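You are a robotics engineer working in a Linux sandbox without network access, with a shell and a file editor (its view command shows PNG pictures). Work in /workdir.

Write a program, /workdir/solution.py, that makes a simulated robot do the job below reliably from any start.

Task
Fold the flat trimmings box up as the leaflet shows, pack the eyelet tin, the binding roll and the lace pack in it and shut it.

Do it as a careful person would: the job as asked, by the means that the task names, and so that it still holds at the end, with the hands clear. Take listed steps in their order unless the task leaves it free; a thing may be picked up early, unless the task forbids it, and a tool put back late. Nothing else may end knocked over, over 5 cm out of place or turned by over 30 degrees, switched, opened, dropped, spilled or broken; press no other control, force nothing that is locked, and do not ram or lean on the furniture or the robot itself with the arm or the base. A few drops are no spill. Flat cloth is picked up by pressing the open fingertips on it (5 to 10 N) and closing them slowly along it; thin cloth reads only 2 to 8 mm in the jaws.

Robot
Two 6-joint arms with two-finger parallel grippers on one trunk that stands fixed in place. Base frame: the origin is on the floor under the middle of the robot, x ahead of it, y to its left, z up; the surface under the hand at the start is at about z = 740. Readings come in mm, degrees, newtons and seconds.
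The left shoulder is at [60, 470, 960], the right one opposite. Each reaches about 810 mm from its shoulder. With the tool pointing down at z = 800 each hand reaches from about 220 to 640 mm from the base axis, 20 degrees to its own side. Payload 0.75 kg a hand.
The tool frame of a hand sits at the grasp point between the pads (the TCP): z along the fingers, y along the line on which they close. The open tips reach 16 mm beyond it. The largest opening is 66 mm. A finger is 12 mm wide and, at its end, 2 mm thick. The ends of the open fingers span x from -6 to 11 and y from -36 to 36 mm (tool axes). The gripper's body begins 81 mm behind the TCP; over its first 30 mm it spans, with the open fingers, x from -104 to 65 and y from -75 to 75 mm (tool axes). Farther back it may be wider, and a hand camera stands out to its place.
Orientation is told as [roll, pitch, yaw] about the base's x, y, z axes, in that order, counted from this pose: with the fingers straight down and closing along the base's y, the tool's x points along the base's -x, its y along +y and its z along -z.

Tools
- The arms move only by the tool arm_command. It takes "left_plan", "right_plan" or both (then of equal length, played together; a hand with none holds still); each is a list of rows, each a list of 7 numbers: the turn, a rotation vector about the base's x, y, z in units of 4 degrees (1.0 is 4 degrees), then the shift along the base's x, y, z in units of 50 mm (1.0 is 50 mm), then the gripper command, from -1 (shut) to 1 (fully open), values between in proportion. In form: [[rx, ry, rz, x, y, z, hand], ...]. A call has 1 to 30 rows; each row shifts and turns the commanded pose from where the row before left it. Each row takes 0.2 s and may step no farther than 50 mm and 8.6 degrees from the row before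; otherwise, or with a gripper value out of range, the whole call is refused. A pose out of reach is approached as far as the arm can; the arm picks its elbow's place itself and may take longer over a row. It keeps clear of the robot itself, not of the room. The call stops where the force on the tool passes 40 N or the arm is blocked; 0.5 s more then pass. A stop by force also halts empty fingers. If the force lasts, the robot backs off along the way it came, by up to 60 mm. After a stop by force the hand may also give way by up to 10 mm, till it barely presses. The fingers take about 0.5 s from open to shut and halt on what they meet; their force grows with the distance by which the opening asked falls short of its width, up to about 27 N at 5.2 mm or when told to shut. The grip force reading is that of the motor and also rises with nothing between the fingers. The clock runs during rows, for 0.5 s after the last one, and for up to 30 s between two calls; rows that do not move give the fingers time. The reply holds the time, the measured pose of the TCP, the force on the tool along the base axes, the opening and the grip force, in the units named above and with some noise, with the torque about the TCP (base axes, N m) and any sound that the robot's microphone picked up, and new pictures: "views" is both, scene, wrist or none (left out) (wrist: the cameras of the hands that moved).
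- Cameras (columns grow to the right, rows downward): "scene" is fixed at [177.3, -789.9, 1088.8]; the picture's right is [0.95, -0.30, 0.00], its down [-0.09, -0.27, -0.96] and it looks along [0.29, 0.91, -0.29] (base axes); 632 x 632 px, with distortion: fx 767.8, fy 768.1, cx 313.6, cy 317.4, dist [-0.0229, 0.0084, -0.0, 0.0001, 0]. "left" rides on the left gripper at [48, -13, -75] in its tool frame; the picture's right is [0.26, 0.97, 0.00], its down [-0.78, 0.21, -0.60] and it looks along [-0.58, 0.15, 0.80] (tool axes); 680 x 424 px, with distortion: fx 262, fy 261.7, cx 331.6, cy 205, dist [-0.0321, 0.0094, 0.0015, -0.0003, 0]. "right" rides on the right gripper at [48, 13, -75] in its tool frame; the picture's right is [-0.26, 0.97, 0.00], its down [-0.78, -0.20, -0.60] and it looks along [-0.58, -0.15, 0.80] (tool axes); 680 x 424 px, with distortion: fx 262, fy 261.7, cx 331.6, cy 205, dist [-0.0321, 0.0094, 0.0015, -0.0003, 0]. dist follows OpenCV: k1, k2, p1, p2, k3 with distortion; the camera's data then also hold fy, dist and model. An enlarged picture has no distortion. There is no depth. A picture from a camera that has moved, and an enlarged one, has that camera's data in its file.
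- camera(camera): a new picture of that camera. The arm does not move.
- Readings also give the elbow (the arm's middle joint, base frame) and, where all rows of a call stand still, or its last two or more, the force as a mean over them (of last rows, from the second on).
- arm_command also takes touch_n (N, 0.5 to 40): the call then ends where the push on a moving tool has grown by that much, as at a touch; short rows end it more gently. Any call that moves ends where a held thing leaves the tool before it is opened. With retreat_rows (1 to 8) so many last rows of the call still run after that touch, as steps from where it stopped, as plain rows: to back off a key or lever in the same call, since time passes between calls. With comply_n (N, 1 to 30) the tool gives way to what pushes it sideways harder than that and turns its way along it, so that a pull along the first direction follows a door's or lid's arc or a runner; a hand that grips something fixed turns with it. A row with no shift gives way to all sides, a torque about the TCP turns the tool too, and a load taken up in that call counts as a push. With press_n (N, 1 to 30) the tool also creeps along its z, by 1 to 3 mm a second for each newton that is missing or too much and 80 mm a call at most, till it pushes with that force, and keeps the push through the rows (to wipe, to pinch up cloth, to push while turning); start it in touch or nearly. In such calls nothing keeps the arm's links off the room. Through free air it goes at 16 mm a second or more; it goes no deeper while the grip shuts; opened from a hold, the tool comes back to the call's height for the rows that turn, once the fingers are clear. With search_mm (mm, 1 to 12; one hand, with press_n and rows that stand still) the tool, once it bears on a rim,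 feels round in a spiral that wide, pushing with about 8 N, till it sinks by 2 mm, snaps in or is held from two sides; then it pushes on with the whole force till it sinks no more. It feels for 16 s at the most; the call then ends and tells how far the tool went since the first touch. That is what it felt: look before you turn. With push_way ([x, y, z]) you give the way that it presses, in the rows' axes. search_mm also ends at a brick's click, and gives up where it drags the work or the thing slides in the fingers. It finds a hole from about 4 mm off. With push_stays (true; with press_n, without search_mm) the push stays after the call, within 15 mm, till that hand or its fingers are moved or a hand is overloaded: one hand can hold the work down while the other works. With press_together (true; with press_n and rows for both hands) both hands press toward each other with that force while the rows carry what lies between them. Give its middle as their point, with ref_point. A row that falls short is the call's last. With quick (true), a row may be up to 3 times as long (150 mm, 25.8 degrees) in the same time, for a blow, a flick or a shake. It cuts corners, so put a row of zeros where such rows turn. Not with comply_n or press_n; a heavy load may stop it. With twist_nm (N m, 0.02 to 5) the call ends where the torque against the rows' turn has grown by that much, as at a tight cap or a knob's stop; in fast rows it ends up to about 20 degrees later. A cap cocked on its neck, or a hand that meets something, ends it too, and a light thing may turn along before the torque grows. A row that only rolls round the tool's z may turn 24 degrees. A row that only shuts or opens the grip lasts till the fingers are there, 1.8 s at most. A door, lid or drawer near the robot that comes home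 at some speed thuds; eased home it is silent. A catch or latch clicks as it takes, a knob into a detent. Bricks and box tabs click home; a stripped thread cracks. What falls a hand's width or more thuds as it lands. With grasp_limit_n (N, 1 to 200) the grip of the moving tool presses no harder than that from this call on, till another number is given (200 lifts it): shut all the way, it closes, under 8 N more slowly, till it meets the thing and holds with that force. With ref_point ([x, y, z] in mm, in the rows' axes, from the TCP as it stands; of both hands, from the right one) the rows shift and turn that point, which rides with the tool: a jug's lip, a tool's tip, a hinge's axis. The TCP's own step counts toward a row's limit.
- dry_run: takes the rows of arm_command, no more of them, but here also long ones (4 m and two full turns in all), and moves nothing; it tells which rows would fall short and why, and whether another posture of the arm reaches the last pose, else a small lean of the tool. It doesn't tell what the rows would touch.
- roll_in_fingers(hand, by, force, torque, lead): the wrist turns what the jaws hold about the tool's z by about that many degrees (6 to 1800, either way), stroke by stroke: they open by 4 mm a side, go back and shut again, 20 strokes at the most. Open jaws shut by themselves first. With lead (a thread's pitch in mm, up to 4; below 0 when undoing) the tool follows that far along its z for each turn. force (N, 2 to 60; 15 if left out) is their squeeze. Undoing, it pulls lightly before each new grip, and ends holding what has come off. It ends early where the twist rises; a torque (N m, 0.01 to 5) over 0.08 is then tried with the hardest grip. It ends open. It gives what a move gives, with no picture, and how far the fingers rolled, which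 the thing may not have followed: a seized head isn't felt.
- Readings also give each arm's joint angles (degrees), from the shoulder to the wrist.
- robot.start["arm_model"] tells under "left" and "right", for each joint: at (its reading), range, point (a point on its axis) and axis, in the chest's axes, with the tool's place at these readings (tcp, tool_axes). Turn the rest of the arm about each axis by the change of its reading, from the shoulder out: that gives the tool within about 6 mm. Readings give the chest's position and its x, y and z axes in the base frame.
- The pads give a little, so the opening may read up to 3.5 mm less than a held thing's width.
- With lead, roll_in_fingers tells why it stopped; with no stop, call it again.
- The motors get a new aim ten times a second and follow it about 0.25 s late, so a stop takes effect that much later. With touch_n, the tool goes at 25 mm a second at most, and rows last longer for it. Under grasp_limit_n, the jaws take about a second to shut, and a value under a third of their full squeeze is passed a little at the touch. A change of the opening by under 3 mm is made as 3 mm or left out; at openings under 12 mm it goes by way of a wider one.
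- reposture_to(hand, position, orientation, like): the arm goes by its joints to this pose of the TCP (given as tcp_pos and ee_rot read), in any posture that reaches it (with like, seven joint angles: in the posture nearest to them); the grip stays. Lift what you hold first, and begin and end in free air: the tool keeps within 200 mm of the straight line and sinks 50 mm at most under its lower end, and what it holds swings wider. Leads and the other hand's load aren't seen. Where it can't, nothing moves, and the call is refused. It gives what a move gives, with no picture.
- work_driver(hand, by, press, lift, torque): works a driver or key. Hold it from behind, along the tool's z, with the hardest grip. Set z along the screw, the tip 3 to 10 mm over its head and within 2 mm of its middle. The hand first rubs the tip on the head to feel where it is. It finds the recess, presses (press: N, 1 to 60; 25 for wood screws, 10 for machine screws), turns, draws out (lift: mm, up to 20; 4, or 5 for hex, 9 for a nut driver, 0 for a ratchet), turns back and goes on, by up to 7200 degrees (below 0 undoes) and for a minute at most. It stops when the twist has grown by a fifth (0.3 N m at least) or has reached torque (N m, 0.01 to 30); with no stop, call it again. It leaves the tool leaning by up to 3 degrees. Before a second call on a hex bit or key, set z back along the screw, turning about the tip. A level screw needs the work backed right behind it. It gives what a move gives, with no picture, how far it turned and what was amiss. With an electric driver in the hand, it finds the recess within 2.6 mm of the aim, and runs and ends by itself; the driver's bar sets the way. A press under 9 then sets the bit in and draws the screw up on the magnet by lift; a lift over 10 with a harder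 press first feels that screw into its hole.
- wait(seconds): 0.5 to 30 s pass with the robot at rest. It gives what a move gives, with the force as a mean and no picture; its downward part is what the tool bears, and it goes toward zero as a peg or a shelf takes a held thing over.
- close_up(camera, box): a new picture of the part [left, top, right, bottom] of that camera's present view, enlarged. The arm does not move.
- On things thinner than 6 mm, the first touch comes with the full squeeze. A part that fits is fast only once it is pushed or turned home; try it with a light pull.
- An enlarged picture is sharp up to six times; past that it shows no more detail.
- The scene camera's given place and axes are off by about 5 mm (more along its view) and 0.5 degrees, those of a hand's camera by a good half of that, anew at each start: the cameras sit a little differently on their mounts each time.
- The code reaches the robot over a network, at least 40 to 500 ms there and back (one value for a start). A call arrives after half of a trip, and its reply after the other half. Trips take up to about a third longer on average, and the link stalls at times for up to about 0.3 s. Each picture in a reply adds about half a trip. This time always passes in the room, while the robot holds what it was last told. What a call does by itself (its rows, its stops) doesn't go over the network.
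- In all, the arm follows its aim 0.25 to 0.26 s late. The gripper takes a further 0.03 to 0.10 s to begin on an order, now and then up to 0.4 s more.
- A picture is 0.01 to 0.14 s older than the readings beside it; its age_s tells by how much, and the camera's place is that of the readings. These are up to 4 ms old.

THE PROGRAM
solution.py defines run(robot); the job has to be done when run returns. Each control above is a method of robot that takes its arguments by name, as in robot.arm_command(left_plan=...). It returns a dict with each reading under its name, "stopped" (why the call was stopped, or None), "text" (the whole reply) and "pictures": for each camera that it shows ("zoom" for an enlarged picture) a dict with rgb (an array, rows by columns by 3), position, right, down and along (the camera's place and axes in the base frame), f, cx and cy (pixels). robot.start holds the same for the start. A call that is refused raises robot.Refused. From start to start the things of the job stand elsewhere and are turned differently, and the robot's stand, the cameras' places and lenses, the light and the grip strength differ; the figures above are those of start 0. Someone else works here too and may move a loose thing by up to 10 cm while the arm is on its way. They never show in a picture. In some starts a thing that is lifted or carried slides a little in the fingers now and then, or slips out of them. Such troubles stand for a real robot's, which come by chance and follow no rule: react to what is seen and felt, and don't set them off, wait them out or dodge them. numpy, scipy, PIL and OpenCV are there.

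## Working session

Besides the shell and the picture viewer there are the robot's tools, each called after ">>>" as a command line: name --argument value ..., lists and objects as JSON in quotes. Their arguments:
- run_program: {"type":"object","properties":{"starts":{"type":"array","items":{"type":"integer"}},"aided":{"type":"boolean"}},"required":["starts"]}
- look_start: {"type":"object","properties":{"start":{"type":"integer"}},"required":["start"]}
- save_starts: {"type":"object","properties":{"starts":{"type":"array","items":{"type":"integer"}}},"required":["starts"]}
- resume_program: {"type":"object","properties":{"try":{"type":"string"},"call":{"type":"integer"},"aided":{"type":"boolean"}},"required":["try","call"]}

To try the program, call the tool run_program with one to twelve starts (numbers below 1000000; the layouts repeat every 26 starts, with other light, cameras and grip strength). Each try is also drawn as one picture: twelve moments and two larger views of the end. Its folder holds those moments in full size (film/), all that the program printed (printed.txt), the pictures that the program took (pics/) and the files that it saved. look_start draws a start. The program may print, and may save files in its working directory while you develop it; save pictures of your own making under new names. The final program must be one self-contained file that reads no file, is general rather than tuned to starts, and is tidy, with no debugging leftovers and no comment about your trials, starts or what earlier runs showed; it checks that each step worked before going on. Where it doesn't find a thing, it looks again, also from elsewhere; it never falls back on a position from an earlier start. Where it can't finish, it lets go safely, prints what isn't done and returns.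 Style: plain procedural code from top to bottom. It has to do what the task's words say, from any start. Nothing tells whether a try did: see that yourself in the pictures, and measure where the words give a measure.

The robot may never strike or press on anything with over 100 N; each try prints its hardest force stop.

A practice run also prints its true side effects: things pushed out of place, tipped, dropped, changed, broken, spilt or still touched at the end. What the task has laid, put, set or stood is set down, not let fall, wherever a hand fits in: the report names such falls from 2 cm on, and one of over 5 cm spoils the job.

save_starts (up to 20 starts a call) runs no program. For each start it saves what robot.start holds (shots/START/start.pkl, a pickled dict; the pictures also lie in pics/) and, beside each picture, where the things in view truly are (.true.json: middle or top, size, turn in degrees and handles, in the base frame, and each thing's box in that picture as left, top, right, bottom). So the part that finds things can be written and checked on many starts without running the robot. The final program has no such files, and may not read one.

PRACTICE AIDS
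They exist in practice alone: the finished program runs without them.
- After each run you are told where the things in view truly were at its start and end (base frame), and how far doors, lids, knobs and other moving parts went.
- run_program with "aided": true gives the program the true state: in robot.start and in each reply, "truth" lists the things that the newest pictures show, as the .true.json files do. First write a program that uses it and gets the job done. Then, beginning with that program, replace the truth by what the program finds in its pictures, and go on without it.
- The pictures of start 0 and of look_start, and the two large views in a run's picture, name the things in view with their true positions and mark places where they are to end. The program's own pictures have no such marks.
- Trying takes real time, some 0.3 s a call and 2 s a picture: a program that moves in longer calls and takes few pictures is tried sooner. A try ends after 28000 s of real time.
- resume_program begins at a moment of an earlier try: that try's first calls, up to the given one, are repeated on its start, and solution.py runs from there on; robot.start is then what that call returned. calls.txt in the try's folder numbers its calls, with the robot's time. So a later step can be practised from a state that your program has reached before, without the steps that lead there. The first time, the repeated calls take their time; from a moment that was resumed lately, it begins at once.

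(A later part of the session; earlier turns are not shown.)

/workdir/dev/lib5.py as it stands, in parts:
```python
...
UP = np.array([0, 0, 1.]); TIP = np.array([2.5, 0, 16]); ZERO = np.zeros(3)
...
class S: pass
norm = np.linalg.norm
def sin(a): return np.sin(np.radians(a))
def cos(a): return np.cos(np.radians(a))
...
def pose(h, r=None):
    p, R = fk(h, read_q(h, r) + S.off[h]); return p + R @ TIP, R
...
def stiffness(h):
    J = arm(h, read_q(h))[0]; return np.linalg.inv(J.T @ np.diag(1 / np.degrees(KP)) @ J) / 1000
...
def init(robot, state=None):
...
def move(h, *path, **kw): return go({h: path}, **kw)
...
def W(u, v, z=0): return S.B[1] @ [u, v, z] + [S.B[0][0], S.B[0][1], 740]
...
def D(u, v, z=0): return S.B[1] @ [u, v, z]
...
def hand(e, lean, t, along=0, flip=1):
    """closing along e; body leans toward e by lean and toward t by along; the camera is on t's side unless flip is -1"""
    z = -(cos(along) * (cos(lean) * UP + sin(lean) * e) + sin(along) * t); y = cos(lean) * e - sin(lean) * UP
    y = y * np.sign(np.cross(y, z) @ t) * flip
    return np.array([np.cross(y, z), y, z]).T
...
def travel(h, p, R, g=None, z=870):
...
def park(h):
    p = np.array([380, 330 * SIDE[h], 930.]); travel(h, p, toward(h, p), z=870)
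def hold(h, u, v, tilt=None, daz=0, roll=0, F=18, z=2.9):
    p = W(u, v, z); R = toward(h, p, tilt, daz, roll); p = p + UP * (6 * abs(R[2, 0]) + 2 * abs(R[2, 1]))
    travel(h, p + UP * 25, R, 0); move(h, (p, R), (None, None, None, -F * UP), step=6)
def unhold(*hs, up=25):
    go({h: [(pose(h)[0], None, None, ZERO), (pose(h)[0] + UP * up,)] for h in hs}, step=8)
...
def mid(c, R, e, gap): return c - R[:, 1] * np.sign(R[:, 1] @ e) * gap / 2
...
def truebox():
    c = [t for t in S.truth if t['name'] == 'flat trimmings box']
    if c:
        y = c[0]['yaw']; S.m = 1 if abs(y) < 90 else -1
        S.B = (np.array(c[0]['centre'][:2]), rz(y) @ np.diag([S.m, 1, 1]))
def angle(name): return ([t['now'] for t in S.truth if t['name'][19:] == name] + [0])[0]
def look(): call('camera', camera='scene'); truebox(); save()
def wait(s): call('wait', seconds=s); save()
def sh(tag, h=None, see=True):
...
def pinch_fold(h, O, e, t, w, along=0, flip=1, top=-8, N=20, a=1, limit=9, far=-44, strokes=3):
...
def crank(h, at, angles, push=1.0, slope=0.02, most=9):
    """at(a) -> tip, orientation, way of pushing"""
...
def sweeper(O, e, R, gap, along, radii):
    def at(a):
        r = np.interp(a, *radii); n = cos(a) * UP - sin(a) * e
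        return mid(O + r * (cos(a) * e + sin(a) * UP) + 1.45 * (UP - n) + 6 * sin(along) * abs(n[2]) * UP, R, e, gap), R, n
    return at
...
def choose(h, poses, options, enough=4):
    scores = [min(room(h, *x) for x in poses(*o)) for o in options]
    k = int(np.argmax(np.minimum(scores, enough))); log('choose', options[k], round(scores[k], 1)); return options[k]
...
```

```bash
cd /workdir; cat $(ls -d runs/* | tail -1)/log.txt | sed 's/array//g;s/np.float64//g'
```

```text
choose (0, 1) 13.0
205 grabbed l [-93.2  37.7  18.5] [-95.2  37.8  18.5] err [ 0.3 -0.1 -1.5] g 2.0 20.3 rfe=84 rbe=84 rs=82 lfe=-12 ls=89 lbe=80 [433   6 743  29   1]
choose (-20, 35, -1) -3.4
224 ('top', (0.7)) r [-58.7 -38.8  16. ]  err [0.7 1.2 1. ] g 0.0 16.2 rfe=84 rbe=84 rs=82 lfe=137 ls=90 lbe=80 [432  10 742  30   0]
226 rest r [ -39.4 -114.3   48.8]  err [-0.  -1.2 -0.9] g 0.0 15.5 rfe=84 rbe=84 rs=82 lfe=80 ls=90 lbe=80 [432   9 741  30   0]
232 ears rfe=84 rbe=84 rs=82 lfe=80 ls=87 lbe=80 [432   9 742  30   0]
level 2.338848273016814 742.3141558755063 744.7612078186362
244 leaned r [   0.4 -121.8   11.6]  err [-3.3  2.7 -6.3] g 0.0 3.7 rfe=84 rbe=84 rs=82 iw=9 lfe=80 ls=92 lbe=80 [432   0 742  30   0]
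251 leaned r [   4.8 -117.     4.5] [   4.9 -145.4   30.4] err [-1.  -6.7 -0.5] g 38.5 8.3 rfe=84 rbe=84 rs=82 wt=3 iw=48 lfe=78 ls=87 lbe=80 [432   0 742  29   0]
259 leaned r [   5.4 -117.4    4.4] [   5.2 -144.7   29.1] err [-0.6 -7.3 -0.6] g 36.9 7.6 rfe=84 rbe=83 rs=82 wt=2 iw=60 lfe=78 ls=87 lbe=80 [432   0 741  29   0]
262 rest rfe=84 rbe=83 rs=82 iw=27 lfe=78 ls=87 lbe=80 [432   2 742  29   0]
```

```bash
cd /workdir/dev; cat > e33.py <<'E'
def follow(h, path, most=6, gain=0.6):
    F = ZERO
    for p, R, g, push, tag in path:
        move(h, (p, R, g, F + push), step=5, turn=4)
        if S.r['stopped']: return False
        F = F + gain * stiffness(h) @ (p - pose(h)[0]); F = F * min(1, most / norm(F))
        if S.verbose: sh((tag, (S.B[1].T @ F).round(1)), h)
    return True
def run(robot):
    init(robot,'/workdir/runs/053_start15/state262.pkl'); truebox()
    h='right'; e=D(0,-1); t=D(-1,0); i0=27
    travel(h,W(0,-180,45),hand(e,40,t,10),0,z=800); hold('left',0,35,roll=90,F=20); S.verbose=1
    key=np.array([(-6,0,i0,8,40,0),(0,0,i0,8,40,0),(0,0,45,12,40,0),(0,0,62,15,40,0),(0,0,78,17,40,0),(20,5,68,15,40,5),(45,8,66,13,38,25),(68,12,68,12,35,40),(84,20,76,12,35,42),(88,45,78,13,30,39),(90,70,78,15,20,32),(90,88,80,17,10,24),(90,90,88,18,3,15)],float)
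    def at(k,along=10,flip=1):
        f,c,i,s,lean,gap=[np.interp(k,range(len(key)),x) for x in key.T]
        d=lambda a: cos(a)*e+sin(a)*UP
        f0=max(f,0)
        B=W(0,-69,1.45)+43.1*d(f0)+6.7*d(f0+c)+41.2*d(f0+c+i)-s*d(max(f0+c+i,112-lean))-1.45*d(f0+c+i+90)+2*e*np.clip((200-f0-c-i)/60,0,1)-min(f,0)*1.5*e
        R=hand(e,lean,t,along,flip)
        return mid(B,R,-e,gap),R,gap,0*UP,(round(f),round(c),round(i))
    along,flip=choose(h,lambda a,f:[at(k,a,f)[:3] for k in (0,4,7,9,12)],[(a,f) for a in (0,10,15,20,25,30) for f in (1,-1)],2)
    move(h,at(0,along,flip)[:3],step=10)
    if follow(h,[at(k,along,flip) for k in np.arange(1,12.1,0.5)],5):
        move(h,(W(0,-65.7,20),hand(e,0,t,along,flip),0,ZERO),(),(),views='both'); sh('pinched',h)
        move(h,(None,None,30),(),(pose(h)[0]+50*UP,),step=10,views='both'); sh('released',h)
E
cat lib5.py e33.py > ../solution.py
```

```text
(no output)
```

>>> resume_program --try "053_start15" --call 262 --aided true

```text
start 15: the program ran to its end; ended at 537 s after 54 calls; force stops 0; side effects: trim box is still touched; picture: runs/054_start15/film.png
truly, at the start (base frame, mm): flat trimmings box middle [474.0, -16.0, 741.0], turned -10.0 degrees; eyelet tin middle [379.0, 342.0, 748.0], turned -113.0 degrees; flat trimmings box inside top [475.0, -15.0, 743.0], turned -10.0 degrees; binding roll middle [629.0, 287.0, 748.0], turned 77.0 degrees; lace pack middle [426.0, -299.0, 748.0], turned 54.0 degrees; flat trimmings box lid flap middle [517.0, 238.0, 741.0], turned to 0.0 degrees (shut 90.0, open 0.0); flat trimmings box left lid wing middle [402.0, 177.0, 741.0], turned to 0.0 degrees (shut 90.0, open 0.0); flat trimmings box left front ear middle [348.0, -89.0, 741.0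], turned to -0.0 degrees (shut 90.0, open 0.0); flat trimmings box lid middle [504.0, 158.0, 741.0], turned to 0.0 degrees (shut 90.0, open 0.0); flat trimmings box left side middle [363.0, 2.0, 741.0], turned to 0.0 degrees (shut 90.0, open 0.0); flat trimmings box front wall middle [459.0, -106.0, 741.0], turned to -0.0 degrees (shut 90.0, open 0.0); flat trimmings box wall top middle [455.0, -130.0, 741.0], turned to -0.0 degrees (shut 90.0, open 0.0); flat trimmings box inner wall middle [451.0, -154.0, 741.0], turned to 0.0 degrees (shut 90.0, open 0.0); flat trimmings box left back ear middle [378.0, 91.0, 741.0], turned to 0.0 degrees (shut 90.0, open 0.0); flat trimmings box back wall middle [489.0, 73.0, 741.0], turned to -0.0 degrees (shut 90.0, open 0.0); flat trimmings box right lid wing middle [606.0, 143.0, 741.0], turned to 0.0 degrees (shut 90.0, open 0.0)
truly, at the end (base frame, mm): flat trimmings box middle [431.0, 1.0, 741.0], turned 29.0 degrees; eyelet tin middle [379.0, 342.0, 748.0], turned -113.0 degrees; flat trimmings box inside top [430.0, 3.0, 743.0], turned 29.0 degrees; binding roll middle [629.0, 287.0, 748.0], turned 77.0 degrees; flat trimmings box inner wall middle [469.0, -69.0, 795.0], turned to 71.9 degrees (shut 90.0, open 0.0); flat trimmings box back wall middle [387.0, 81.0, 742.0], turned to 0.3 degrees (shut 90.0, open 0.0); flat trimmings box wall top middle [477.0, -83.0, 779.0], turned to 17.7 degrees (shut 90.0, open 0.0); flat trimmings box front wall middle [470.0, -71.0, 759.0], turned to 52.6 degrees (shut 90.0, open 0.0); flat trimmings box right back ear middle [459.0, 95.0, 766.0], turned to 83.4 degrees (shut 90.0, open 0.0); flat trimmings box left back ear middle [336.0, 30.0, 764.0], turned to 79.6 degrees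 (shut 90.0, open 0.0); flat trimmings box right front ear middle [523.0, -26.0, 766.0], turned to 84.4 degrees (shut 90.0, open 0.0); flat trimmings box right side middle [513.0, 47.0, 763.0], turned to 82.4 degrees (shut 90.0, open 0.0); flat trimmings box left side middle [349.0, -43.0, 763.0], turned to 86.3 degrees (shut 90.0, open 0.0); flat trimmings box lid middle [346.0, 156.0, 742.0], turned to -0.3 degrees (shut 90.0, open 0.0); flat trimmings box right lid wing middle [435.0, 208.0, 742.0], turned to 0.1 degrees (shut 90.0, open 0.0); flat trimmings box left lid wing middle [254.0, 109.0, 742.0], turned to -0.0 degrees (shut 90.0, open 0.0)
truly, parts that move: flat trimmings box lid flap turns from 90 (shut) to 0 (open) degrees: 0 at the start, 0 to 0.1 on the way, 0.1 at the end; flat trimmings box left lid wing turns from 90 (shut) to 0 (open) degrees: 0 at the start, 0 to 0 on the way, -0 at the end; flat trimmings box left front ear turns from 90 (shut) to 0 (open) degrees: -0 at the start, -12.4 to 137.1 on the way, 89.8 at the end; flat trimmings box lid turns from 90 (shut) to 0 (open) degrees: 0 at the start, -0.3 to 0.1 on the way, -0.3 at the end; flat trimmings box left side turns from 90 (shut) to 0 (open) degrees: 0 at the start, 0 to 92.1 on the way, 86.3 at the end; flat trimmings box front wall turns from 90 (shut) to 0 (open) degrees: -0 at the start, -0.5 to 92.5 on the way, 52.6 at the end; flat trimmings box wall top turns from 90 (shut) to 0 (open) degrees: -0 at the start, -0.9 to 40.8 on the way, 17.7 at the end; flat trimmings box inner wall turns from 90 (shut) to 0 (open) degrees: 0 at the start, 0 to 127.6 on the way, 71.9 at the end
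```

```bash
cd /workdir; cat $(ls -d runs/* | tail -1)/log.txt | sed 's/array//g;s/np.float64//g'
```

```text
choose (20, 1) 2.2
268 ((0, 0, 27), ([-0.4,  0. ,  0.4])) r [   0.1 -156.7   10.6]  err [ 0.1 -1.  -0.7] g 0.0 15.7 rfe=84 rbe=83 rs=82 iw=27 lfe=78 ls=87 lbe=80 [432   2 741  29   0]
270 ((0, 0, 36), ([-0.9,  0.3,  1. ])) r [   0.6 -155.8   14.1]  err [ 0.6 -3.9 -0.9] g 0.0 15.1 rfe=84 rbe=83 rs=82 iw=28 lfe=78 ls=87 lbe=80 [432   2 741  29   0]
272 ((0, 0, 45), ([-0.6,  1. ,  0.7])) r [   1.  -153.7   18.2]  err [ 1.  -6.4  0.1] g 0.0 15.2 rfe=84 rbe=83 rs=82 fw=2 wt=2 iw=32 lfe=78 ls=87 lbe=80 [432   2 741  29   0]
274 ((0, 0, 54), ([ 0.7,  2.2, -0.1])) r [   0.6 -151.4   21. ]  err [ 0.6 -9.1  0.1] g 0.0 15.6 rfe=84 rbe=83 rs=82 wt=3 iw=37 lfe=78 ls=87 lbe=80 [432   2 741  29   0]
276 ((0, 0, 62), ([ 2. ,  3.7, -0.8])) r [   0.9 -149.1   22.4]  err [  0.9 -12.3  -0.4] g 0.0 16.0 rfe=84 rbe=83 rs=82 wt=4 iw=42 lfe=78 ls=87 lbe=80 [432   2 741  29   0]
278 ((0, 0, 70), ([ 1.8,  4.1, -1.5])) r [   2.4 -136.    26.6]  err [ 2.4 -4.6  2.2] g 0.0 15.9 rfe=84 rbe=83 rs=82 wt=9 iw=58 lfe=78 ls=87 lbe=80 [432   2 741  29   0]
280 ((0, 0, 78), ([ 0.8,  4. , -1.5])) r [   2.1 -128.3   26.5]  err [ 2.1 -1.1  1.7] g 0.0 16.1 rfe=84 rbe=83 rs=82 fw=6 wt=10 iw=60 lfe=78 ls=87 lbe=80 [432   2 741  29   0]
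282 ((10, 2, 73), ([-1.1,  3.7, -0.2])) r [   1.4 -125.3   34. ] [   1.4 -126.2   33.3] err [ 1.4 -1.4 -1. ] g 1.1 0.1 rfe=84 rbe=83 rs=82 fw=15 wt=10 iw=55 lfe=78 ls=87 lbe=80 [432   2 741  29   0]
284 ((20, 5, 68), ([-0.2,  3.9, -0.3])) r [  -1.6 -117.9   43.5] [  -1.6 -120.5   41.3] err [-1.6  0.4 -1.2] g 3.4 0.0 rfe=84 rbe=83 rs=82 fw=27 wt=10 iw=54 lfe=78 ls=87 lbe=80 [432   2 741  29   0]
286 ((32, 6, 67), ([ 0.3,  3.5, -0.5])) r [  -1.6 -101.7   55.6] [  -1.5 -113.1   46.1] err [-1.6  4.9  0.2] g 14.8 0.0 rfe=84 rbe=83 rs=82 fw=46 wt=10 iw=54 lfe=80 ls=84 lbe=80 [432   2 741  29   0]
288 ((45, 8, 66), ([ 0.3,  2.8, -0.8])) r [ -1.3 -86.3  63.8] [  -1.3 -105.6   48.4] err [-1.3  7.   1.2] g 24.6 0.1 rfe=84 rbe=83 rs=82 fw=62 wt=8 iw=49 lfe=84 ls=82 lbe=80 [432   2 741  29   0]
290 ((56, 10, 67), ([-0.6,  1.7, -0.6])) r [ -1.1 -70.4  66.9] [ -0.8 -96.3  47.2] err [-1.   8.5  1.4] g 32.6 0.1 rfe=87 rbe=83 rs=82 fw=77 wt=7 iw=46 lfe=87 ls=82 lbe=80 [432   2 741  29   0]
292 ((68, 12, 68), ([-0.6,  1.1, -1.2])) r [ -0.9 -57.9  67.1] [ -0.5 -90.8  43.8] err [-0.7  6.1  2.2] g 40.3 0.1 rfe=89 rbe=83 rs=81 fw=86 wt=7 iw=46 lfe=89 ls=82 lbe=80 [432   2 741  29   0]
294 ((76, 16, 72), ([-2.1,  0.2, -0.4])) r [  0.1 -48.9  59.6] [  0.1 -82.   36. ] err [0.1 4.  0.2] g 40.7 0.4 rfe=92 rbe=83 rs=81 fw=91 wt=12 iw=59 lfe=92 ls=82 lbe=80 [432   2 741  29   0]
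296 ((84, 20, 76), ([-2.6,  0.3, -1. ])) r [  2.2 -45.2  54.6] [  2.2 -78.4  31. ] err [ 2.2 -1.3  2.6] g 40.7 0.9 rfe=104 rbe=83 rs=81 fw=92 wt=14 iw=70 lfe=105 ls=81 lbe=80 [432   2 741  29   0]
298 ((86, 32, 77), ([-2.3,  0.7, -2.4])) r [  3.1 -43.7  48.3] [  2.8 -78.   26. ] err [ 3.  -2.9  4. ] g 40.9 1.0 rfe=105 rbe=83 rs=81 fw=92 wt=14 iw=84 lfe=106 ls=81 lbe=80 [432   2 741  29   0]
300 ((88, 45, 78), ([ 0.7,  1.3, -4.8])) r [  4.3 -43.1  47.6] [  4.2 -76.8  27.3] err [ 4.2 -2.  11.1] g 39.3 2.8 rfe=105 rbe=83 rs=81 fw=92 wt=15 iw=85 lfe=106 ls=81 lbe=80 [432   2 741  29   0]
302 ((89, 58, 78), ([ 1.8,  1. , -4.6])) r [  5.4 -41.8  47.3] [  5.8 -74.1  31.5] err [ 5.6  1.9 16.7] g 36.0 1.6 rfe=105 rbe=83 rs=82 fw=92 wt=15 iw=86 lfe=105 ls=82 lbe=80 [432   2 741  29   0]
304 ((90, 70, 78), ([ 2.1,  0.7, -4.5])) r [  5.8 -42.2  46.5] [  6.2 -73.   34.6] err [ 6.5  5.9 20.7] g 33.0 2.1 rfe=104 rbe=83 rs=82 fw=92 wt=14 iw=89 lfe=104 ls=82 lbe=80 [432   3 741  29   0]
306 ((90, 79, 79), ([ 2. ,  0.5, -4.6])) r [  5.5 -42.5  45.7] [  5.4 -71.1  37.2] err [ 7.1  9.2 22.1] g 29.8 3.6 rfe=102 rbe=83 rs=83 fw=92 wt=12 iw=94 lfe=103 ls=83 lbe=80 [432   3 741  30   0]
308 ((90, 88, 80), ([ 1.8,  0.2, -4.7])) r [  5.8 -43.   44.3] [  5.5 -70.4  38.7] err [ 7.3 11.8 22.1] g 27.9 8.9 rfe=100 rbe=83 rs=84 fw=91 wt=10 iw=100 lfe=101 ls=84 lbe=80 [432   3 741  30   0]
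310 ((90, 89, 84), ([-3.2, -2.1, -2.2])) r [  2.6 -48.2  24. ] [  2.8 -70.7  21.2] err [3.2 9.1 2.4] g 22.6 12.4 rfe=90 rbe=83 rs=86 fw=90 wt=21 iw=127 lfe=90 ls=86 lbe=80 [432   3 741  29   0]
312 ((90, 90, 88), ([-4.3, -2.6, -0.4])) r [  2.3 -49.9  22.5] [  2.3 -69.3  21.2] err [0.9 7.5 0.8] g 19.4 14.4 rfe=90 rbe=83 rs=86 fw=90 wt=29 iw=126 lfe=90 ls=86 lbe=80 [431   1 741  29   0]
314 pinched r [  1.8 -54.2  21.2] [  1.8 -69.2  21.1] err [0.5 3.6 1.1] g 15.0 14.2 rfe=90 rbe=83 rs=87 fw=90 wt=41 iw=124 lfe=90 ls=87 lbe=80 [431   1 741  29   0]
316 released r [  3.4 -45.9  71.3] [  3.5 -76.   71.1] err [1.6 0.8 0.1] g 30.1 0.1 rfe=84 rbe=83 rs=82 fw=53 wt=18 iw=72 lfe=90 ls=86 lbe=80 [431   1 741  29   0]
```

```bash
cd /workdir/dev; cat > e34.py <<'E'
def follow(h, path, most=6, gain=0.6):
    F = ZERO
    for p, R, g, push, tag in path:
        move(h, (p, R, g, F + push), step=5, turn=4)
        if S.r['stopped']: return False
        F = F + gain * stiffness(h) @ (p - pose(h)[0]); F = F * min(1, most / norm(F))
        if S.verbose: sh((tag, (S.B[1].T @ F).round(1)), h)
    return True
def run(robot):
    init(robot,'/workdir/runs/053_start15/state232.pkl'); truebox()
    h='right'; e=D(0,-1); t=D(-1,0)
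    pinch_fold('right',W(0,-112.1),D(0,-1),D(-1,0),47.9,20,1,a=8); look(); c0=angle('wall top'); e=D(0,-1); t=D(-1,0)
    travel(h,W(0,-180,45),hand(e,40,t,10),0,z=800); hold('left',0,35,roll=90,F=20); S.verbose=1
    key=np.array([(-6,c0,0,8,40,0),(0,c0,0,8,40,0),(0,45,4,10,40,0),(20,50,6,12,40,0),(45,52,6,12,40,10),(68,52,6,12,38,30),(84,56,8,12,35,44),(89,72,10,12,35,44),(90,90,14,12,35,44),(90,94,35,13,28,38),(90,94,60,15,15,28),(90,92,85,18,3,15)],float)
    def at(k,along=10,flip=1):
        f,c,i,s,lean,gap=[np.interp(k,range(len(key)),x) for x in key.T]
        d=lambda a: cos(a)*e+sin(a)*UP
        f0=max(f,0)
        B=W(0,-69,1.45)+43.1*d(f0)+6.7*d(f0+c)+41.2*d(f0+c+i)-s*d(max(f0+c+i,112-lean))-1.45*d(f0+c+i+90)+2*e*np.clip((200-f0-c-i)/60,0,1)-min(f,0)*1.5*e
        R=hand(e,lean,t,along,flip)
        return mid(B,R,-e,gap),R,gap,0*UP,(round(f),round(c),round(i))
    along,flip=choose(h,lambda a,f:[at(k,a,f)[:3] for k in (0,4,7,9,11)],[(a,f) for a in (0,10,15,20,25,30) for f in (1,-1)],2)
    move(h,at(0,along,flip)[:3],step=10)
    if follow(h,[at(k,along,flip) for k in np.arange(1,11.1,0.5)],6):
        move(h,(W(0,-65.7,20),hand(e,0,t,along,flip),0,ZERO),(),(),views='both'); sh('pinched',h)
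        move(h,(None,None,30),(),(pose(h)[0]+50*UP,),step=10,views='both'); sh('released',h)
E
cat lib5.py e34.py > ../solution.py
```

```text
(no output)
```

>>> resume_program --try "053_start15" --call 232 --aided true

```text
start 15: the program crashed; ended at 499 s after 37 calls; force stops 0; side effects: trim box is still touched; picture: runs/055_start15/film.png
truly, at the start (base frame, mm): flat trimmings box middle [474.0, -16.0, 741.0], turned -10.0 degrees; eyelet tin middle [379.0, 342.0, 748.0], turned -113.0 degrees; flat trimmings box inside top [475.0, -15.0, 743.0], turned -10.0 degrees; binding roll middle [629.0, 287.0, 748.0], turned 77.0 degrees; lace pack middle [426.0, -299.0, 748.0], turned 54.0 degrees; flat trimmings box lid flap middle [517.0, 238.0, 741.0], turned to 0.0 degrees (shut 90.0, open 0.0); flat trimmings box left lid wing middle [402.0, 177.0, 741.0], turned to 0.0 degrees (shut 90.0, open 0.0); flat trimmings box left front ear middle [348.0, -89.0, 741.0], turned to -0.0 degrees (shut 90.0, open 0.0); flat trimmings box lid middle [504.0, 158.0, 741.0], turned to 0.0 degrees (shut 90.0, open 0.0); flat trimmings box left side middle [363.0, 2.0, 741.0], turned to 0.0 degrees (shut 90.0, open 0.0); flat trimmings box front wall middle [459.0, -106.0, 741.0], turned to -0.0 degrees (shut 90.0, open 0.0); flat trimmings box wall top middle [455.0, -130.0, 741.0], turned to -0.0 degrees (shut 90.0, open 0.0); flat trimmings box inner wall middle [451.0, -154.0, 741.0], turned to 0.0 degrees (shut 90.0, open 0.0); flat trimmings box left back ear middle [378.0, 91.0, 741.0], turned to 0.0 degrees (shut 90.0, open 0.0); flat trimmings box back wall middle [489.0, 73.0, 741.0], turned to -0.0 degrees (shut 90.0, open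 0.0); flat trimmings box right lid wing middle [606.0, 143.0, 741.0], turned to 0.0 degrees (shut 90.0, open 0.0)
truly, at the end (base frame, mm): flat trimmings box middle [432.0, 11.0, 741.0], turned 30.0 degrees; eyelet tin middle [379.0, 342.0, 748.0], turned -113.0 degrees; flat trimmings box inside top [431.0, 13.0, 743.0], turned 30.0 degrees; binding roll middle [629.0, 287.0, 748.0], turned 77.0 degrees; flat trimmings box back wall middle [386.0, 90.0, 741.0], turned to 0.1 degrees (shut 90.0, open 0.0); flat trimmings box inner wall middle [502.0, -109.0, 749.0], turned to -1.2 degrees (shut 90.0, open 0.0); flat trimmings box right back ear middle [458.0, 106.0, 766.0], turned to 83.5 degrees (shut 90.0, open 0.0); flat trimmings box left back ear middle [337.0, 37.0, 764.0], turned to 79.7 degrees (shut 90.0, open 0.0); flat trimmings box wall top middle [490.0, -88.0, 743.0], turned to 16.2 degrees (shut 90.0, open 0.0); flat trimmings box right side middle [514.0, 59.0, 763.0], turned to 82.2 degrees (shut 90.0, open 0.0); flat trimmings box left side middle [352.0, -35.0, 763.0], turned to 86.4 degrees (shut 90.0, open 0.0); flat trimmings box front wall middle [477.0, -67.0, 742.0], turned to 0.1 degrees (shut 90.0, open 0.0); flat trimmings box right front ear middle [525.0, -14.0, 766.0], turned to 84.2 degrees (shut 90.0, open 0.0); flat trimmings box lid middle [343.0, 164.0, 742.0], turned to -0.0 degrees (shut 90.0, open 0.0); flat trimmings box right lid wing middle [431.0, 218.0, 742.0], turned to 0.1 degrees (shut 90.0, open 0.0); flat trimmings box left lid wing middle [253.0, 115.0, 742.0], turned to -0.0 degrees (shut 90.0, open 0.0)
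truly, parts that move: flat trimmings box lid flap turns from 90 (shut) to 0 (open) degrees: 0 at the start, 0 to 0 on the way, 0 at the end; flat trimmings box left lid wing turns from 90 (shut) to 0 (open) degrees: 0 at the start, 0 to 0 on the way, -0 at the end; flat trimmings box left front ear turns from 90 (shut) to 0 (open) degrees: -0 at the start, -12.4 to 137.1 on the way, 77.8 at the end; flat trimmings box lid turns from 90 (shut) to 0 (open) degrees: 0 at the start, 0 to 0.1 on the way, -0 at the end; flat trimmings box left side turns from 90 (shut) to 0 (open) degrees: 0 at the start, 0 to 89.8 on the way, 86.4 at the end; flat trimmings box front wall turns from 90 (shut) to 0 (open) degrees: -0 at the start, -0.7 to 0.1 on the way, 0.1 at the end; flat trimmings box wall top turns from 90 (shut) to 0 (open) degrees: -0 at the start, -0 to 41.2 on the way, 16.2 at the end; flat trimmings box inner wall turns from 90 (shut) to 0 (open) degrees: 0 at the start, -1.2 to 14.6 on the way, -1.2 at the end
Traceback (most recent call last):
  File "solution.py", line 328, in run
    move(h,at(0,along,flip)[:3],step=10)
    ~~~~^^^^^^^^^^^^^^^^^^^^^^^^^^^^^^^^
  File "solution.py", line 111, in move
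    def move(h, *path, **kw): return go({h: path}, **kw)
                                     ~~^^^^^^^^^^^^^^^^^
  File "solution.py", line 91, in go
    if (c < QLO).any() or (c > QHI).any() or margin(h, pk, Rk) < -50: raise RuntimeError('limit %s %s %s' % (h, c, pk))
                                                                      ^^^^^^^^^^^^^^^^^^^^^^^^^^^^^^^^^^^^^^^^^^^^^^^^^
RuntimeError: limit right [  23.2   48.9   80.2   54.1   48.1 -178.3] [ 517.  -136.3  755. ]
```

```bash
cd /workdir; cat $(ls -d runs/* | tail -1)/log.txt | sed 's/array//g;s/np.float64//g'
```

```text
level 1.367648479831613 742.42106425437 744.6806137015325
244 leaned r [  -2.9 -111.6    4.5] [  -3.2 -144.5   34.4] err [-2.  -5.1 -3.4] g 44.4 7.2 rfe=84 rbe=84 rs=82 wt=35 iw=12 lfe=78 ls=87 lbe=80 [432   8 742  30   0]
253 leaned r [  -1.7 -111.2    4.2] [  -2.8 -143.8   33.9] err [-1.2 -7.6 -0.8] g 44.2 7.4 rfe=84 rbe=84 rs=82 wt=39 iw=14 lfe=78 ls=86 lbe=80 [432   8 741  30   0]
262 leaned r [  -2.  -111.9    4.5] [  -2.8 -144.4   34. ] err [-0.8 -7.6 -0.4] g 43.9 7.6 rfe=84 rbe=84 rs=82 wt=41 iw=15 lfe=78 ls=86 lbe=80 [432   9 741  30   0]
265 rest rfe=84 rbe=84 rs=82 wt=16 lfe=78 ls=86 lbe=80 [432  11 742  30   0]
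choose (20, -1) 3.1
```

```bash
cd /workdir/dev; python3 - <<'E'
s=open('e34.py').read()
s=s.replace("runs/053_start15/state232.pkl","runs/055_start15/state265.pkl")
s=s.replace("    pinch_fold('right',W(0,-112.1),D(0,-1),D(-1,0),47.9,20,1,a=8); look(); c0","    c0")
s=s.replace("move(h,at(0,along,flip)[:3],step=10)","p,R=at(0,along,flip)[:2]; travel(h,p+15*UP+5*e,R,0,z=790); move(h,(p,R),step=6)")
s=s.replace("(-6,c0,0,8,40,0),(0,c0,0,8,40,0),(0,45,4,10,40,0)","(-6,c0,0,7,45,0),(0,c0,0,7,45,0),(0,45,4,15,45,0)")
s=s.replace("for f in (1,-1)],2)","for f in (1,)],2)")
open('e35.py','w').write(s)
E
cat lib5.py e35.py > ../solution.py
```

```text
(no output)
```

>>> resume_program --try "055_start15" --call 265 --aided true

```text
start 15: the program ran to its end; ended at 529 s after 38 calls; force stops 0; side effects: trim box is still touched; trim box front is still touched; trim box inner is still touched; picture: runs/056_start15/film.png
truly, at the start (base frame, mm): flat trimmings box middle [474.0, -16.0, 741.0], turned -10.0 degrees; eyelet tin middle [379.0, 342.0, 748.0], turned -113.0 degrees; flat trimmings box inside top [475.0, -15.0, 743.0], turned -10.0 degrees; binding roll middle [629.0, 287.0, 748.0], turned 77.0 degrees; lace pack middle [426.0, -299.0, 748.0], turned 54.0 degrees; flat trimmings box lid flap middle [517.0, 238.0, 741.0], turned to 0.0 degrees (shut 90.0, open 0.0); flat trimmings box left lid wing middle [402.0, 177.0, 741.0], turned to 0.0 degrees (shut 90.0, open 0.0); flat trimmings box left front ear middle [348.0, -89.0, 741.0], turned to -0.0 degrees (shut 90.0, open 0.0); flat trimmings box lid middle [504.0, 158.0, 741.0], turned to 0.0 degrees (shut 90.0, open 0.0); flat trimmings box left side middle [363.0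, 2.0, 741.0], turned to 0.0 degrees (shut 90.0, open 0.0); flat trimmings box front wall middle [459.0, -106.0, 741.0], turned to -0.0 degrees (shut 90.0, open 0.0); flat trimmings box wall top middle [455.0, -130.0, 741.0], turned to -0.0 degrees (shut 90.0, open 0.0); flat trimmings box inner wall middle [451.0, -154.0, 741.0], turned to 0.0 degrees (shut 90.0, open 0.0); flat trimmings box left back ear middle [378.0, 91.0, 741.0], turned to 0.0 degrees (shut 90.0, open 0.0); flat trimmings box back wall middle [489.0, 73.0, 741.0], turned to -0.0 degrees (shut 90.0, open 0.0); flat trimmings box right lid wing middle [606.0, 143.0, 741.0], turned to 0.0 degrees (shut 90.0, open 0.0)
truly, at the end (base frame, mm): flat trimmings box middle [432.0, 12.0, 741.0], turned 30.0 degrees; eyelet tin middle [379.0, 342.0, 748.0], turned -113.0 degrees; flat trimmings box inside top [431.0, 14.0, 743.0], turned 30.0 degrees; binding roll middle [629.0, 287.0, 748.0], turned 77.0 degrees; flat trimmings box wall top middle [465.0, -45.0, 787.0], turned to 50.9 degrees (shut 90.0, open 0.0); flat trimmings box front wall middle [467.0, -47.0, 763.0], turned to 90.4 degrees (shut 90.0, open 0.0); flat trimmings box inner wall middle [456.0, -28.0, 776.0], turned to 76.1 degrees (shut 90.0, open 0.0); flat trimmings box back wall middle [386.0, 91.0, 742.0], turned to 0.1 degrees (shut 90.0, open 0.0); flat trimmings box left front ear middle [407.0, -77.0, 765.0], turned to 93.7 degrees (shut 90.0, open 0.0); flat trimmings box right front ear middle [522.0, -9.0, 765.0], turned to 93.7 degrees (shut 90.0, open 0.0); flat trimmings box right back ear middle [457.0, 106.0, 765.0], turned to 83.5 degrees (shut 90.0, open 0.0); flat trimmings box left back ear middle [337.0, 37.0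, 765.0], turned to 79.7 degrees (shut 90.0, open 0.0); flat trimmings box right side middle [513.0, 59.0, 763.0], turned to 84.6 degrees (shut 90.0, open 0.0); flat trimmings box left side middle [351.0, -35.0, 763.0], turned to 84.6 degrees (shut 90.0, open 0.0); flat trimmings box lid middle [343.0, 164.0, 742.0], turned to -0.1 degrees (shut 90.0, open 0.0); flat trimmings box right lid wing middle [430.0, 219.0, 742.0], turned to 0.1 degrees (shut 90.0, open 0.0)
truly, parts that move: flat trimmings box lid flap turns from 90 (shut) to 0 (open) degrees: 0 at the start, 0 to 0 on the way, 0 at the end; flat trimmings box left lid wing turns from 90 (shut) to 0 (open) degrees: 0 at the start, 0 to 0 on the way, -0 at the end; flat trimmings box left front ear turns from 90 (shut) to 0 (open) degrees: -0 at the start, -0 to 99.8 on the way, 93.7 at the end; flat trimmings box lid turns from 90 (shut) to 0 (open) degrees: 0 at the start, -0.1 to 0 on the way, -0.1 at the end; flat trimmings box left side turns from 90 (shut) to 0 (open) degrees: 0 at the start, 0 to 86.7 on the way, 84.6 at the end; flat trimmings box front wall turns from 90 (shut) to 0 (open) degrees: -0 at the start, -0.7 to 91.7 on the way, 90.4 at the end; flat trimmings box wall top turns from 90 (shut) to 0 (open) degrees: -0 at the start, -0 to 53.8 on the way, 50.9 at the end; flat trimmings box inner wall turns from 90 (shut) to 0 (open) degrees: 0 at the start, -1.2 to 76.1 on the way, 76.1 at the end
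```

```bash
cd /workdir; cat $(ls -d runs/* | tail -1)/log.txt | sed 's/array//g;s/np.float64//g'
```

```text
choose (25, 1) 4.8
272 ((0, 16, 0), ([-1.4, -0.3,  2. ])) r [  -1.5 -158.3    3.2]  err [-1.   0.3 -3.8] g 0.0 14.5 rfe=84 rbe=84 rs=82 wt=16 lfe=78 ls=86 lbe=80 [432  12 741  30   0]
274 ((0, 31, 2), ([-3.1, -0.2,  4.2])) r [  -0.5 -156.4   11.7]  err [-0.  -4.4 -4. ] g 0.0 14.7 rfe=84 rbe=84 rs=82 fw=2 wt=20 lfe=78 ls=86 lbe=80 [432  12 741  30   0]
276 ((0, 45, 4), ([-2.2,  1. ,  4.3])) r [  -0.3 -152.7   20.6]  err [  0.2 -10.8  -1.9] g 0.0 15.1 rfe=84 rbe=84 rs=82 fw=4 wt=26 iw=4 lfe=78 ls=86 lbe=80 [432  12 741  30   0]
278 ((10, 48, 5), ([-1.1,  1.8,  2.9])) r [   0.8 -138.4   40. ]  err [ 1.3 -4.9  2.2] g 0.0 15.5 rfe=84 rbe=84 rs=82 fw=12 wt=38 iw=9 lfe=78 ls=86 lbe=80 [432  12 741  30   0]
280 ((20, 50, 6), ([-1.1,  2.2,  2.9])) r [   0.4 -127.1   50.6]  err [ 0.9 -3.9  0.1] g 0.0 15.9 rfe=84 rbe=84 rs=82 fw=19 wt=43 iw=11 lfe=78 ls=86 lbe=80 [432  12 741  30   0]
282 ((32, 51, 6), ([-1.8,  2.2,  2.8])) r [   1.3 -112.2   62.2] [   1.2 -116.4   58.6] err [ 1.8 -1.7  1.5] g 5.5 0.0 rfe=84 rbe=84 rs=82 fw=35 wt=44 iw=10 lfe=78 ls=85 lbe=80 [432  12 741  30   0]
284 ((45, 52, 6), ([-0.3,  2.4,  1.5])) r [ -1.5 -94.2  69. ] [  -1.5 -101.9   62.4] err [-1.   2.1  1.6] g 10.2 0.0 rfe=84 rbe=84 rs=82 fw=53 wt=42 iw=9 lfe=82 ls=82 lbe=80 [432  12 741  30   0]
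286 ((56, 52, 6), ([0.5, 2.3, 1. ])) r [ -1.5 -79.9  71.6] [ -1.6 -95.3  58.9] err [-1.1  2.9  0.6] g 20.0 0.0 rfe=85 rbe=84 rs=82 fw=67 wt=39 iw=8 lfe=84 ls=81 lbe=80 [432  12 741  30   0]
288 ((68, 52, 6), ([-2.1,  0.9,  0.7])) r [  1.9 -62.2  77.1] [  2.3 -85.5  58.7] err [2.6 6.7 5.4] g 29.7 0.0 rfe=88 rbe=84 rs=82 fw=82 wt=34 iw=5 lfe=88 ls=81 lbe=80 [432  12 741  30   0]
290 ((76, 54, 7), ([-5.6, -0.8,  2.1])) r [  1.3 -51.9  71.3] [  1.3 -81.6  48.9] err [1.8 5.7 1.7] g 37.2 1.0 rfe=90 rbe=84 rs=82 fw=87 wt=40 iw=8 lfe=90 ls=81 lbe=80 [432  12 741  30   0]
292 ((84, 56, 8), ([-5.7, -1. ,  1.6])) r [  0.5 -45.4  67.8] [  0.6 -81.6  42. ] err [1.1 1.5 2.2] g 44.5 1.2 rfe=96 rbe=84 rs=81 fw=91 wt=43 iw=9 lfe=96 ls=81 lbe=80 [432  12 741  30   0]
294 ((86, 64, 9), ([-4.6, -0.6,  0.2])) r [  0.5 -41.4  62.6] [  0.1 -77.8  36.4] err [ 0.8 -0.4  2.7] g 44.8 1.1 rfe=99 rbe=84 rs=81 fw=92 wt=52 iw=11 lfe=99 ls=81 lbe=80 [432  12 741  30   0]
296 ((89, 72, 10), ([-2.2,  0.6, -2.2])) r [  0.6 -39.   56.4] [  0.2 -75.5  30.3] err [ 0.9 -2.6  3.2] g 44.9 1.6 rfe=100 rbe=84 rs=82 fw=92 wt=54 iw=22 lfe=100 ls=82 lbe=80 [432  12 741  30   0]
298 ((90, 81, 12), ([ 0.8,  2. , -4.9])) r [  0.5 -38.3  49.5] [  0.3 -74.8  23.5] err [ 0.9 -3.5  3.3] g 44.8 1.3 rfe=99 rbe=84 rs=82 fw=92 wt=51 iw=42 lfe=99 ls=82 lbe=80 [432  12 741  30   0]
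300 ((90, 90, 14), ([ 1.6,  2.2, -5.4])) r [  2.  -37.8  42.5] [  1.4 -74.4  16.4] err [ 2.2 -3.4  3.2] g 45.0 1.7 rfe=96 rbe=84 rs=82 fw=91 wt=43 iw=64 lfe=96 ls=82 lbe=80 [432  12 741  30   0]
302 ((90, 92, 24), ([ 0.4,  1.9, -5.7])) r [  2.7 -37.2  36.7] [  2.5 -72.9  14.7] err [ 3.1 -0.7  3.6] g 41.9 2.4 rfe=95 rbe=84 rs=84 fw=91 wt=49 iw=68 lfe=95 ls=84 lbe=80 [432  12 741  30   0]
STOP stopped in row 1 (right hand): the held thing left the tool; the commanded pose is now the measured one
```

```bash
cd /workdir/dev; tail -12 ../runs/050_start15/solution.py; cat ../runs/050_start15/log.txt | sed 's/array//g;s/np.float64//g' | head -60; tail -8 ../runs/049_start15/solution.py; cat ../runs/049_start15/log.txt | sed 's/array//g;s/np.float64//g' | head -40
```

```text
        n = cos(a) * inw - sin(a) * out
        return W(91.5 * s, 65.7 * end, 1.45) + 20 * up + r * (cos(a) * out + sin(a) * inw) - (9.5 + 12 * max(0, -R[:, 2] @ n)) * n, R, n
    O = W(80 * s, 90 * end)
    tilt, roll = choose(h, lambda tl, r: [at(a, toward(h, O, tl, 0, r))[:2] for a in (-12, 45, 90, top)], [(tl, r) for tl in (0, 10, 15, 20, 25, 28, 31, 35, 40) for r in (0, 60, -60, 90, -90, 120, -120)], 1)
    R = toward(h, O, tilt, 0, roll); a0 = angle(name) - 12
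    travel(h, at(a0, R)[0] + 35 * UP, R, 0, z=830); move(h, at(a0, R)[:2], step=8)
    f = crank(h, lambda a: at(a, R), [a for a in range(0, top - 5, 10) if a > a0] + [top, top], 0.3, 0.004, 5, name); wait(5); sh(('top', round(f, 1)), h)
    move(h, *[at(a, R)[:2] + (None, ZERO) for a in (110, 90, 70)], (at(70, R)[0] + 35 * UP,), step=8); sh('rest', h)
def run(robot):
    init(robot,'/workdir/runs/032_start15/state23.pkl'); sh('start'); truebox()
    park('left'); fold_side('right',-1,(10,25)); park('right'); unhold('left'); look()
    fold_side('left',1,(-10,-20)); park('left'); unhold('right'); sh('sides')
24 start  [433   8 741  29   0]
choose (20, 1) 5.1
level 1.444184567659598 742.0736734107354 744.5455432690379
31 pressed r [-141.   -49.1    1.7] [-77.4 -47.6   4.2] err [-0.2 -0.8 -0.8] g 63.7 0.0  [433   8 741  29   0]
32 closed r [-135.6  -49.4    2.1] [-81.  -48.    4.5] err [-0.7 -1.2 -0.4] g 54.7 11.9  [433   8 741  29   0]
33 shut r [-135.6  -49.3    2. ] [-80.9 -48.1   4.5] err [-0.7 -1.2 -0.3] g 54.8 8.4  [433   8 741  29   0]
34 leaned r [-134.8  -49.2    8.7] [-80.5 -47.9   4.5] err [ 0.5 -0.5 -0.3] g 54.5 7.2  [433   8 741  29   0]
35 leaned r [-133.5  -49.1   13. ] [-80.1 -47.7   4.4] err [ 1.  -0.3 -0.6] g 54.1 7.2  [433   8 741  29   0]
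36 leaned r [-131.7  -48.9   17.5] [-79.7 -47.5   4.5] err [ 1.4 -0.2 -0.6] g 53.6 7.7  [433   8 741  29   0]
37 leaned r [-129.7  -48.8   21.8] [-79.5 -47.4   4.6] err [ 1.6 -0.  -0.6] g 53.0 8.0  [433   8 741  29   0]
38 leaned r [-127.   -48.5   25.8] [-79.2 -47.    4.8] err [ 2.   0.3 -0.5] g 52.2 6.6  [433   8 741  29   0]
39 leaned r [-124.   -48.3   29.4] [-78.7 -46.9   5. ] err [ 2.4  0.5 -0.5] g 51.5 6.3  [433   8 741  29   0]
51.5
choose (25, 30, -1) 6.9
67 ('top', (8.5)) r [-41.8 -34.3  32. ] [-70.3 -34.1  18.9] err [-0.8  0.3  1.1] g 31.4 1.3 lfe=-28 ls=146 lbe=-28 [432   8 741  29   0]
69 rest lfe=-13 ls=86 lbe=-13 [432   8 741  29   0]
choose (10, 1) 7.9
level 1.5579176446589766 740.3150603821193 742.5964497390444
79 pressed l [142.1  26.4   0.7] [79.  25.8  2.4] err [-0.1  0.6 -0.2] g 63.2 0.1 lfe=-13 ls=86 lbe=-13 [432   9 742  29   0]
80 closed l [132.5  26.    0.2] [79.  25.6  2.4] err [-3.5  0.3 -0.3] g 53.5 8.2 lfe=-13 ls=86 lbe=-13 [432   9 742  29   0]
81 shut l [132.5  26.    0.2] [79.  25.6  2.4] err [-3.5  0.3 -0.3] g 53.5 7.7 lfe=-13 ls=86 lbe=-13 [432   9 742  29   0]
82 leaned l [131.6  28.3   6.6] [78.5 27.4  2.7] err [-0.6  2.2 -0.1] g 53.2 7.2 lfe=-13 ls=86 lbe=-13 [432   9 742  29   0]
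83 leaned l [130.9  28.2  11.2] [78.8 27.3  2.9] err [-0.5  2.1 -0. ] g 52.8 6.6 lfe=-13 ls=86 lbe=-13 [432   9 742  29   0]
84 leaned l [129.2  28.2  15.8] [78.6 27.2  3.1] err [-0.8  2.1  0.2] g 52.2 6.9 lfe=-13 ls=86 lbe=-13 [432   9 742  29   0]
85 leaned l [127.4  28.2  20.2] [78.5 27.3  3.4] err [-0.8  2.1  0.3] g 51.7 7.4 lfe=-13 ls=86 lbe=-13 [432   9 742  29   0]
86 leaned l [125.3  28.   24.1] [78.5 27.   3.6] err [-0.8  1.9  0.4] g 51.1 6.4 lfe=-13 ls=86 lbe=-13 [432   9 742  29   0]
87 leaned l [122.7  27.9  27.4] [78.4 27.   3.4] err [-0.9  1.8  0. ] g 50.4 6.8 lfe=-13 ls=86 lbe=-13 [432   9 742  29   0]
50.4
choose (25, 30, 1) 4.7
115 ('top', (6.7)) l [70.6 16.2 23.4] [43.1 16.5 36.1] err [ 0.7 -1.5  5.3] g 30.2 0.0 rfe=-9 rbe=-9 rs=138 lfe=-12 ls=86 lbe=-12 [430   9 741  29   0]
117 rest rs=82 lfe=-12 ls=86 lbe=-12 [430   9 741  29   0]
120 sides rs=82 lfe=-12 ls=86 lbe=-12 [430   8 742  29   0]
    c=finger(h,-e); c[2]=S.goal[h][0][2]-0.4
    for k in range(8):
        g=S.r[h+'_finger_gap']
        if g<10: break
        move(h, about(c,0,g,0,10*(-1)**k), turn=5, grasp_limit_n=12); sh('wiggle',h)
    g=S.r[h+'_finger_gap']
    move(h, about(c, 0, g), about(c, -15, g), (), turn=3); wait(3); sh('top', h)
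    move(h, about(c, -15, g + 15, g + 15), (None, None, None, ZERO), about(c + 10 * UP, 0, 50, 50), about(c + 55 * UP, 0, 50), grasp_limit_n=200, step=12); sh('rest',h)
251 wiggle r [  -0.5 -117.4    3.7] [   3.4 -158.9    2.5] err [-1.5 -0.2 -0.8] g 41.7 12.1 ls=73 rs=75 lbe=83 rbe=83 lfe=72 rfe=68 iw=14 [427   3 742  31   0]
253 wiggle r [  -1.1 -120.8    4.1] [  -6.3 -158.     4.3] err [-0.9 -1.8  0.3] g 37.6 11.4 ls=73 rs=75 lbe=83 rbe=83 lfe=72 rfe=68 iw=21 [428   3 742  30   0]
255 wiggle r [  -1.1 -119.8    3.8] [   2.  -157.1    2.8] err [-2.1 -2.4 -0.6] g 37.5 13.1 ls=73 rs=75 lbe=83 rbe=83 lfe=72 rfe=68 iw=22 [427   3 742  31   0]
257 wiggle r [   2.5 -120.7    4.4] [  -1.3 -155.8    4.8] err [-0.7 -3.1  0.7] g 35.3 10.2 ls=73 rs=75 lbe=83 rbe=83 lfe=72 rfe=68 iw=26 [427   2 742  29   0]
259 wiggle r [   1.  -119.9    4.4] [   4.1 -154.3    3.4] err [-0.7 -1.7 -0. ] g 34.6 12.5 ls=73 rs=75 lbe=83 rbe=83 lfe=72 rfe=68 iw=28 [426   3 742  31   0]
261 wiggle r [   1. -121.    5.] [  -4.  -153.1    5.3] err [ 1.3 -2.   1.2] g 32.5 11.0 ls=73 rs=75 lbe=83 rbe=83 lfe=72 rfe=68 iw=34 [426   3 742  31   0]
263 wiggle r [   1.  -119.5    4.5] [   4.  -150.7    3.7] err [-0.5 -1.1  0.2] g 31.4 11.4 ls=73 rs=75 lbe=83 rbe=83 lfe=72 rfe=68 iw=36 [426   3 742  31   0]
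265 wiggle r [   1.  -120.6    4.6] [  -3.3 -149.9    4.9] err [ 1.4 -1.8  0.8] g 29.6 11.9 ls=73 rs=75 lbe=83 rbe=83 wt=2 lfe=72 rfe=68 iw=40 [426   3 742  31   0]
268 top r [   0.9 -118.3    4.5] [   0.1 -144.8   10.9] err [ 0.3  0.8 -0.1] g 27.3 11.4 ls=73 rs=75 lbe=83 rbe=83 wt=4 lfe=72 rfe=68 iw=55 [426   3 741  31   0]
270 rest r [   0.7 -120.4   58. ] [   0.6 -170.1   58. ] err [ 1.5 -0.5 -0.9] g 49.7 0.0 ls=73 rs=75 lbe=83 rbe=83 lfe=72 rfe=68 iw=28 [426   5 742  31   0]
```

```bash
cd /workdir/dev; cat > e36.py <<'E'
def again(h,s,spot,top,along,flip):
    e = D(s, 0); t = D(0, s); O = W(91.5 * s, -34 if s<0 else 17)
    hold(OTHER[h], *spot, F=20); R = hand(e, 25, t, along, flip)
    at = sweeper(O, e, R, 30, along, ([0, 30, 60, 130,160], [37, 36, 30, 27,30]))
    travel(h, at(60)[0]+35*UP, R, 30, z=830); move(h, at(60)[:2], step=8)
    f=crank(h, at, [75, 90, 105, 118, 130, 140]); S.verbose=1
    f=crank(h, at, [145,150,154,158,top,top,top],f,0.3,22); wait(4); sh(('top', round(f, 1)), h); S.verbose=0
    move(h, *[at(a)[:2] + (None, ZERO) for a in (140, 110, 90, 75)], (at(75)[0] + 35 * UP,), step=8); look(); sh('rest', None, False)
def run(robot):
    init(robot,'/workdir/runs/050_start15/state120.pkl'); truebox()
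    again('right',-1,(10,25),160,30,-1); park('right'); unhold('left'); look()
    again('left',1,(-10,-20),160,30,1); park('left'); unhold('right'); sh('sides')
E
cat lib5.py e36.py > ../solution.py
```

```text
(no output)
```

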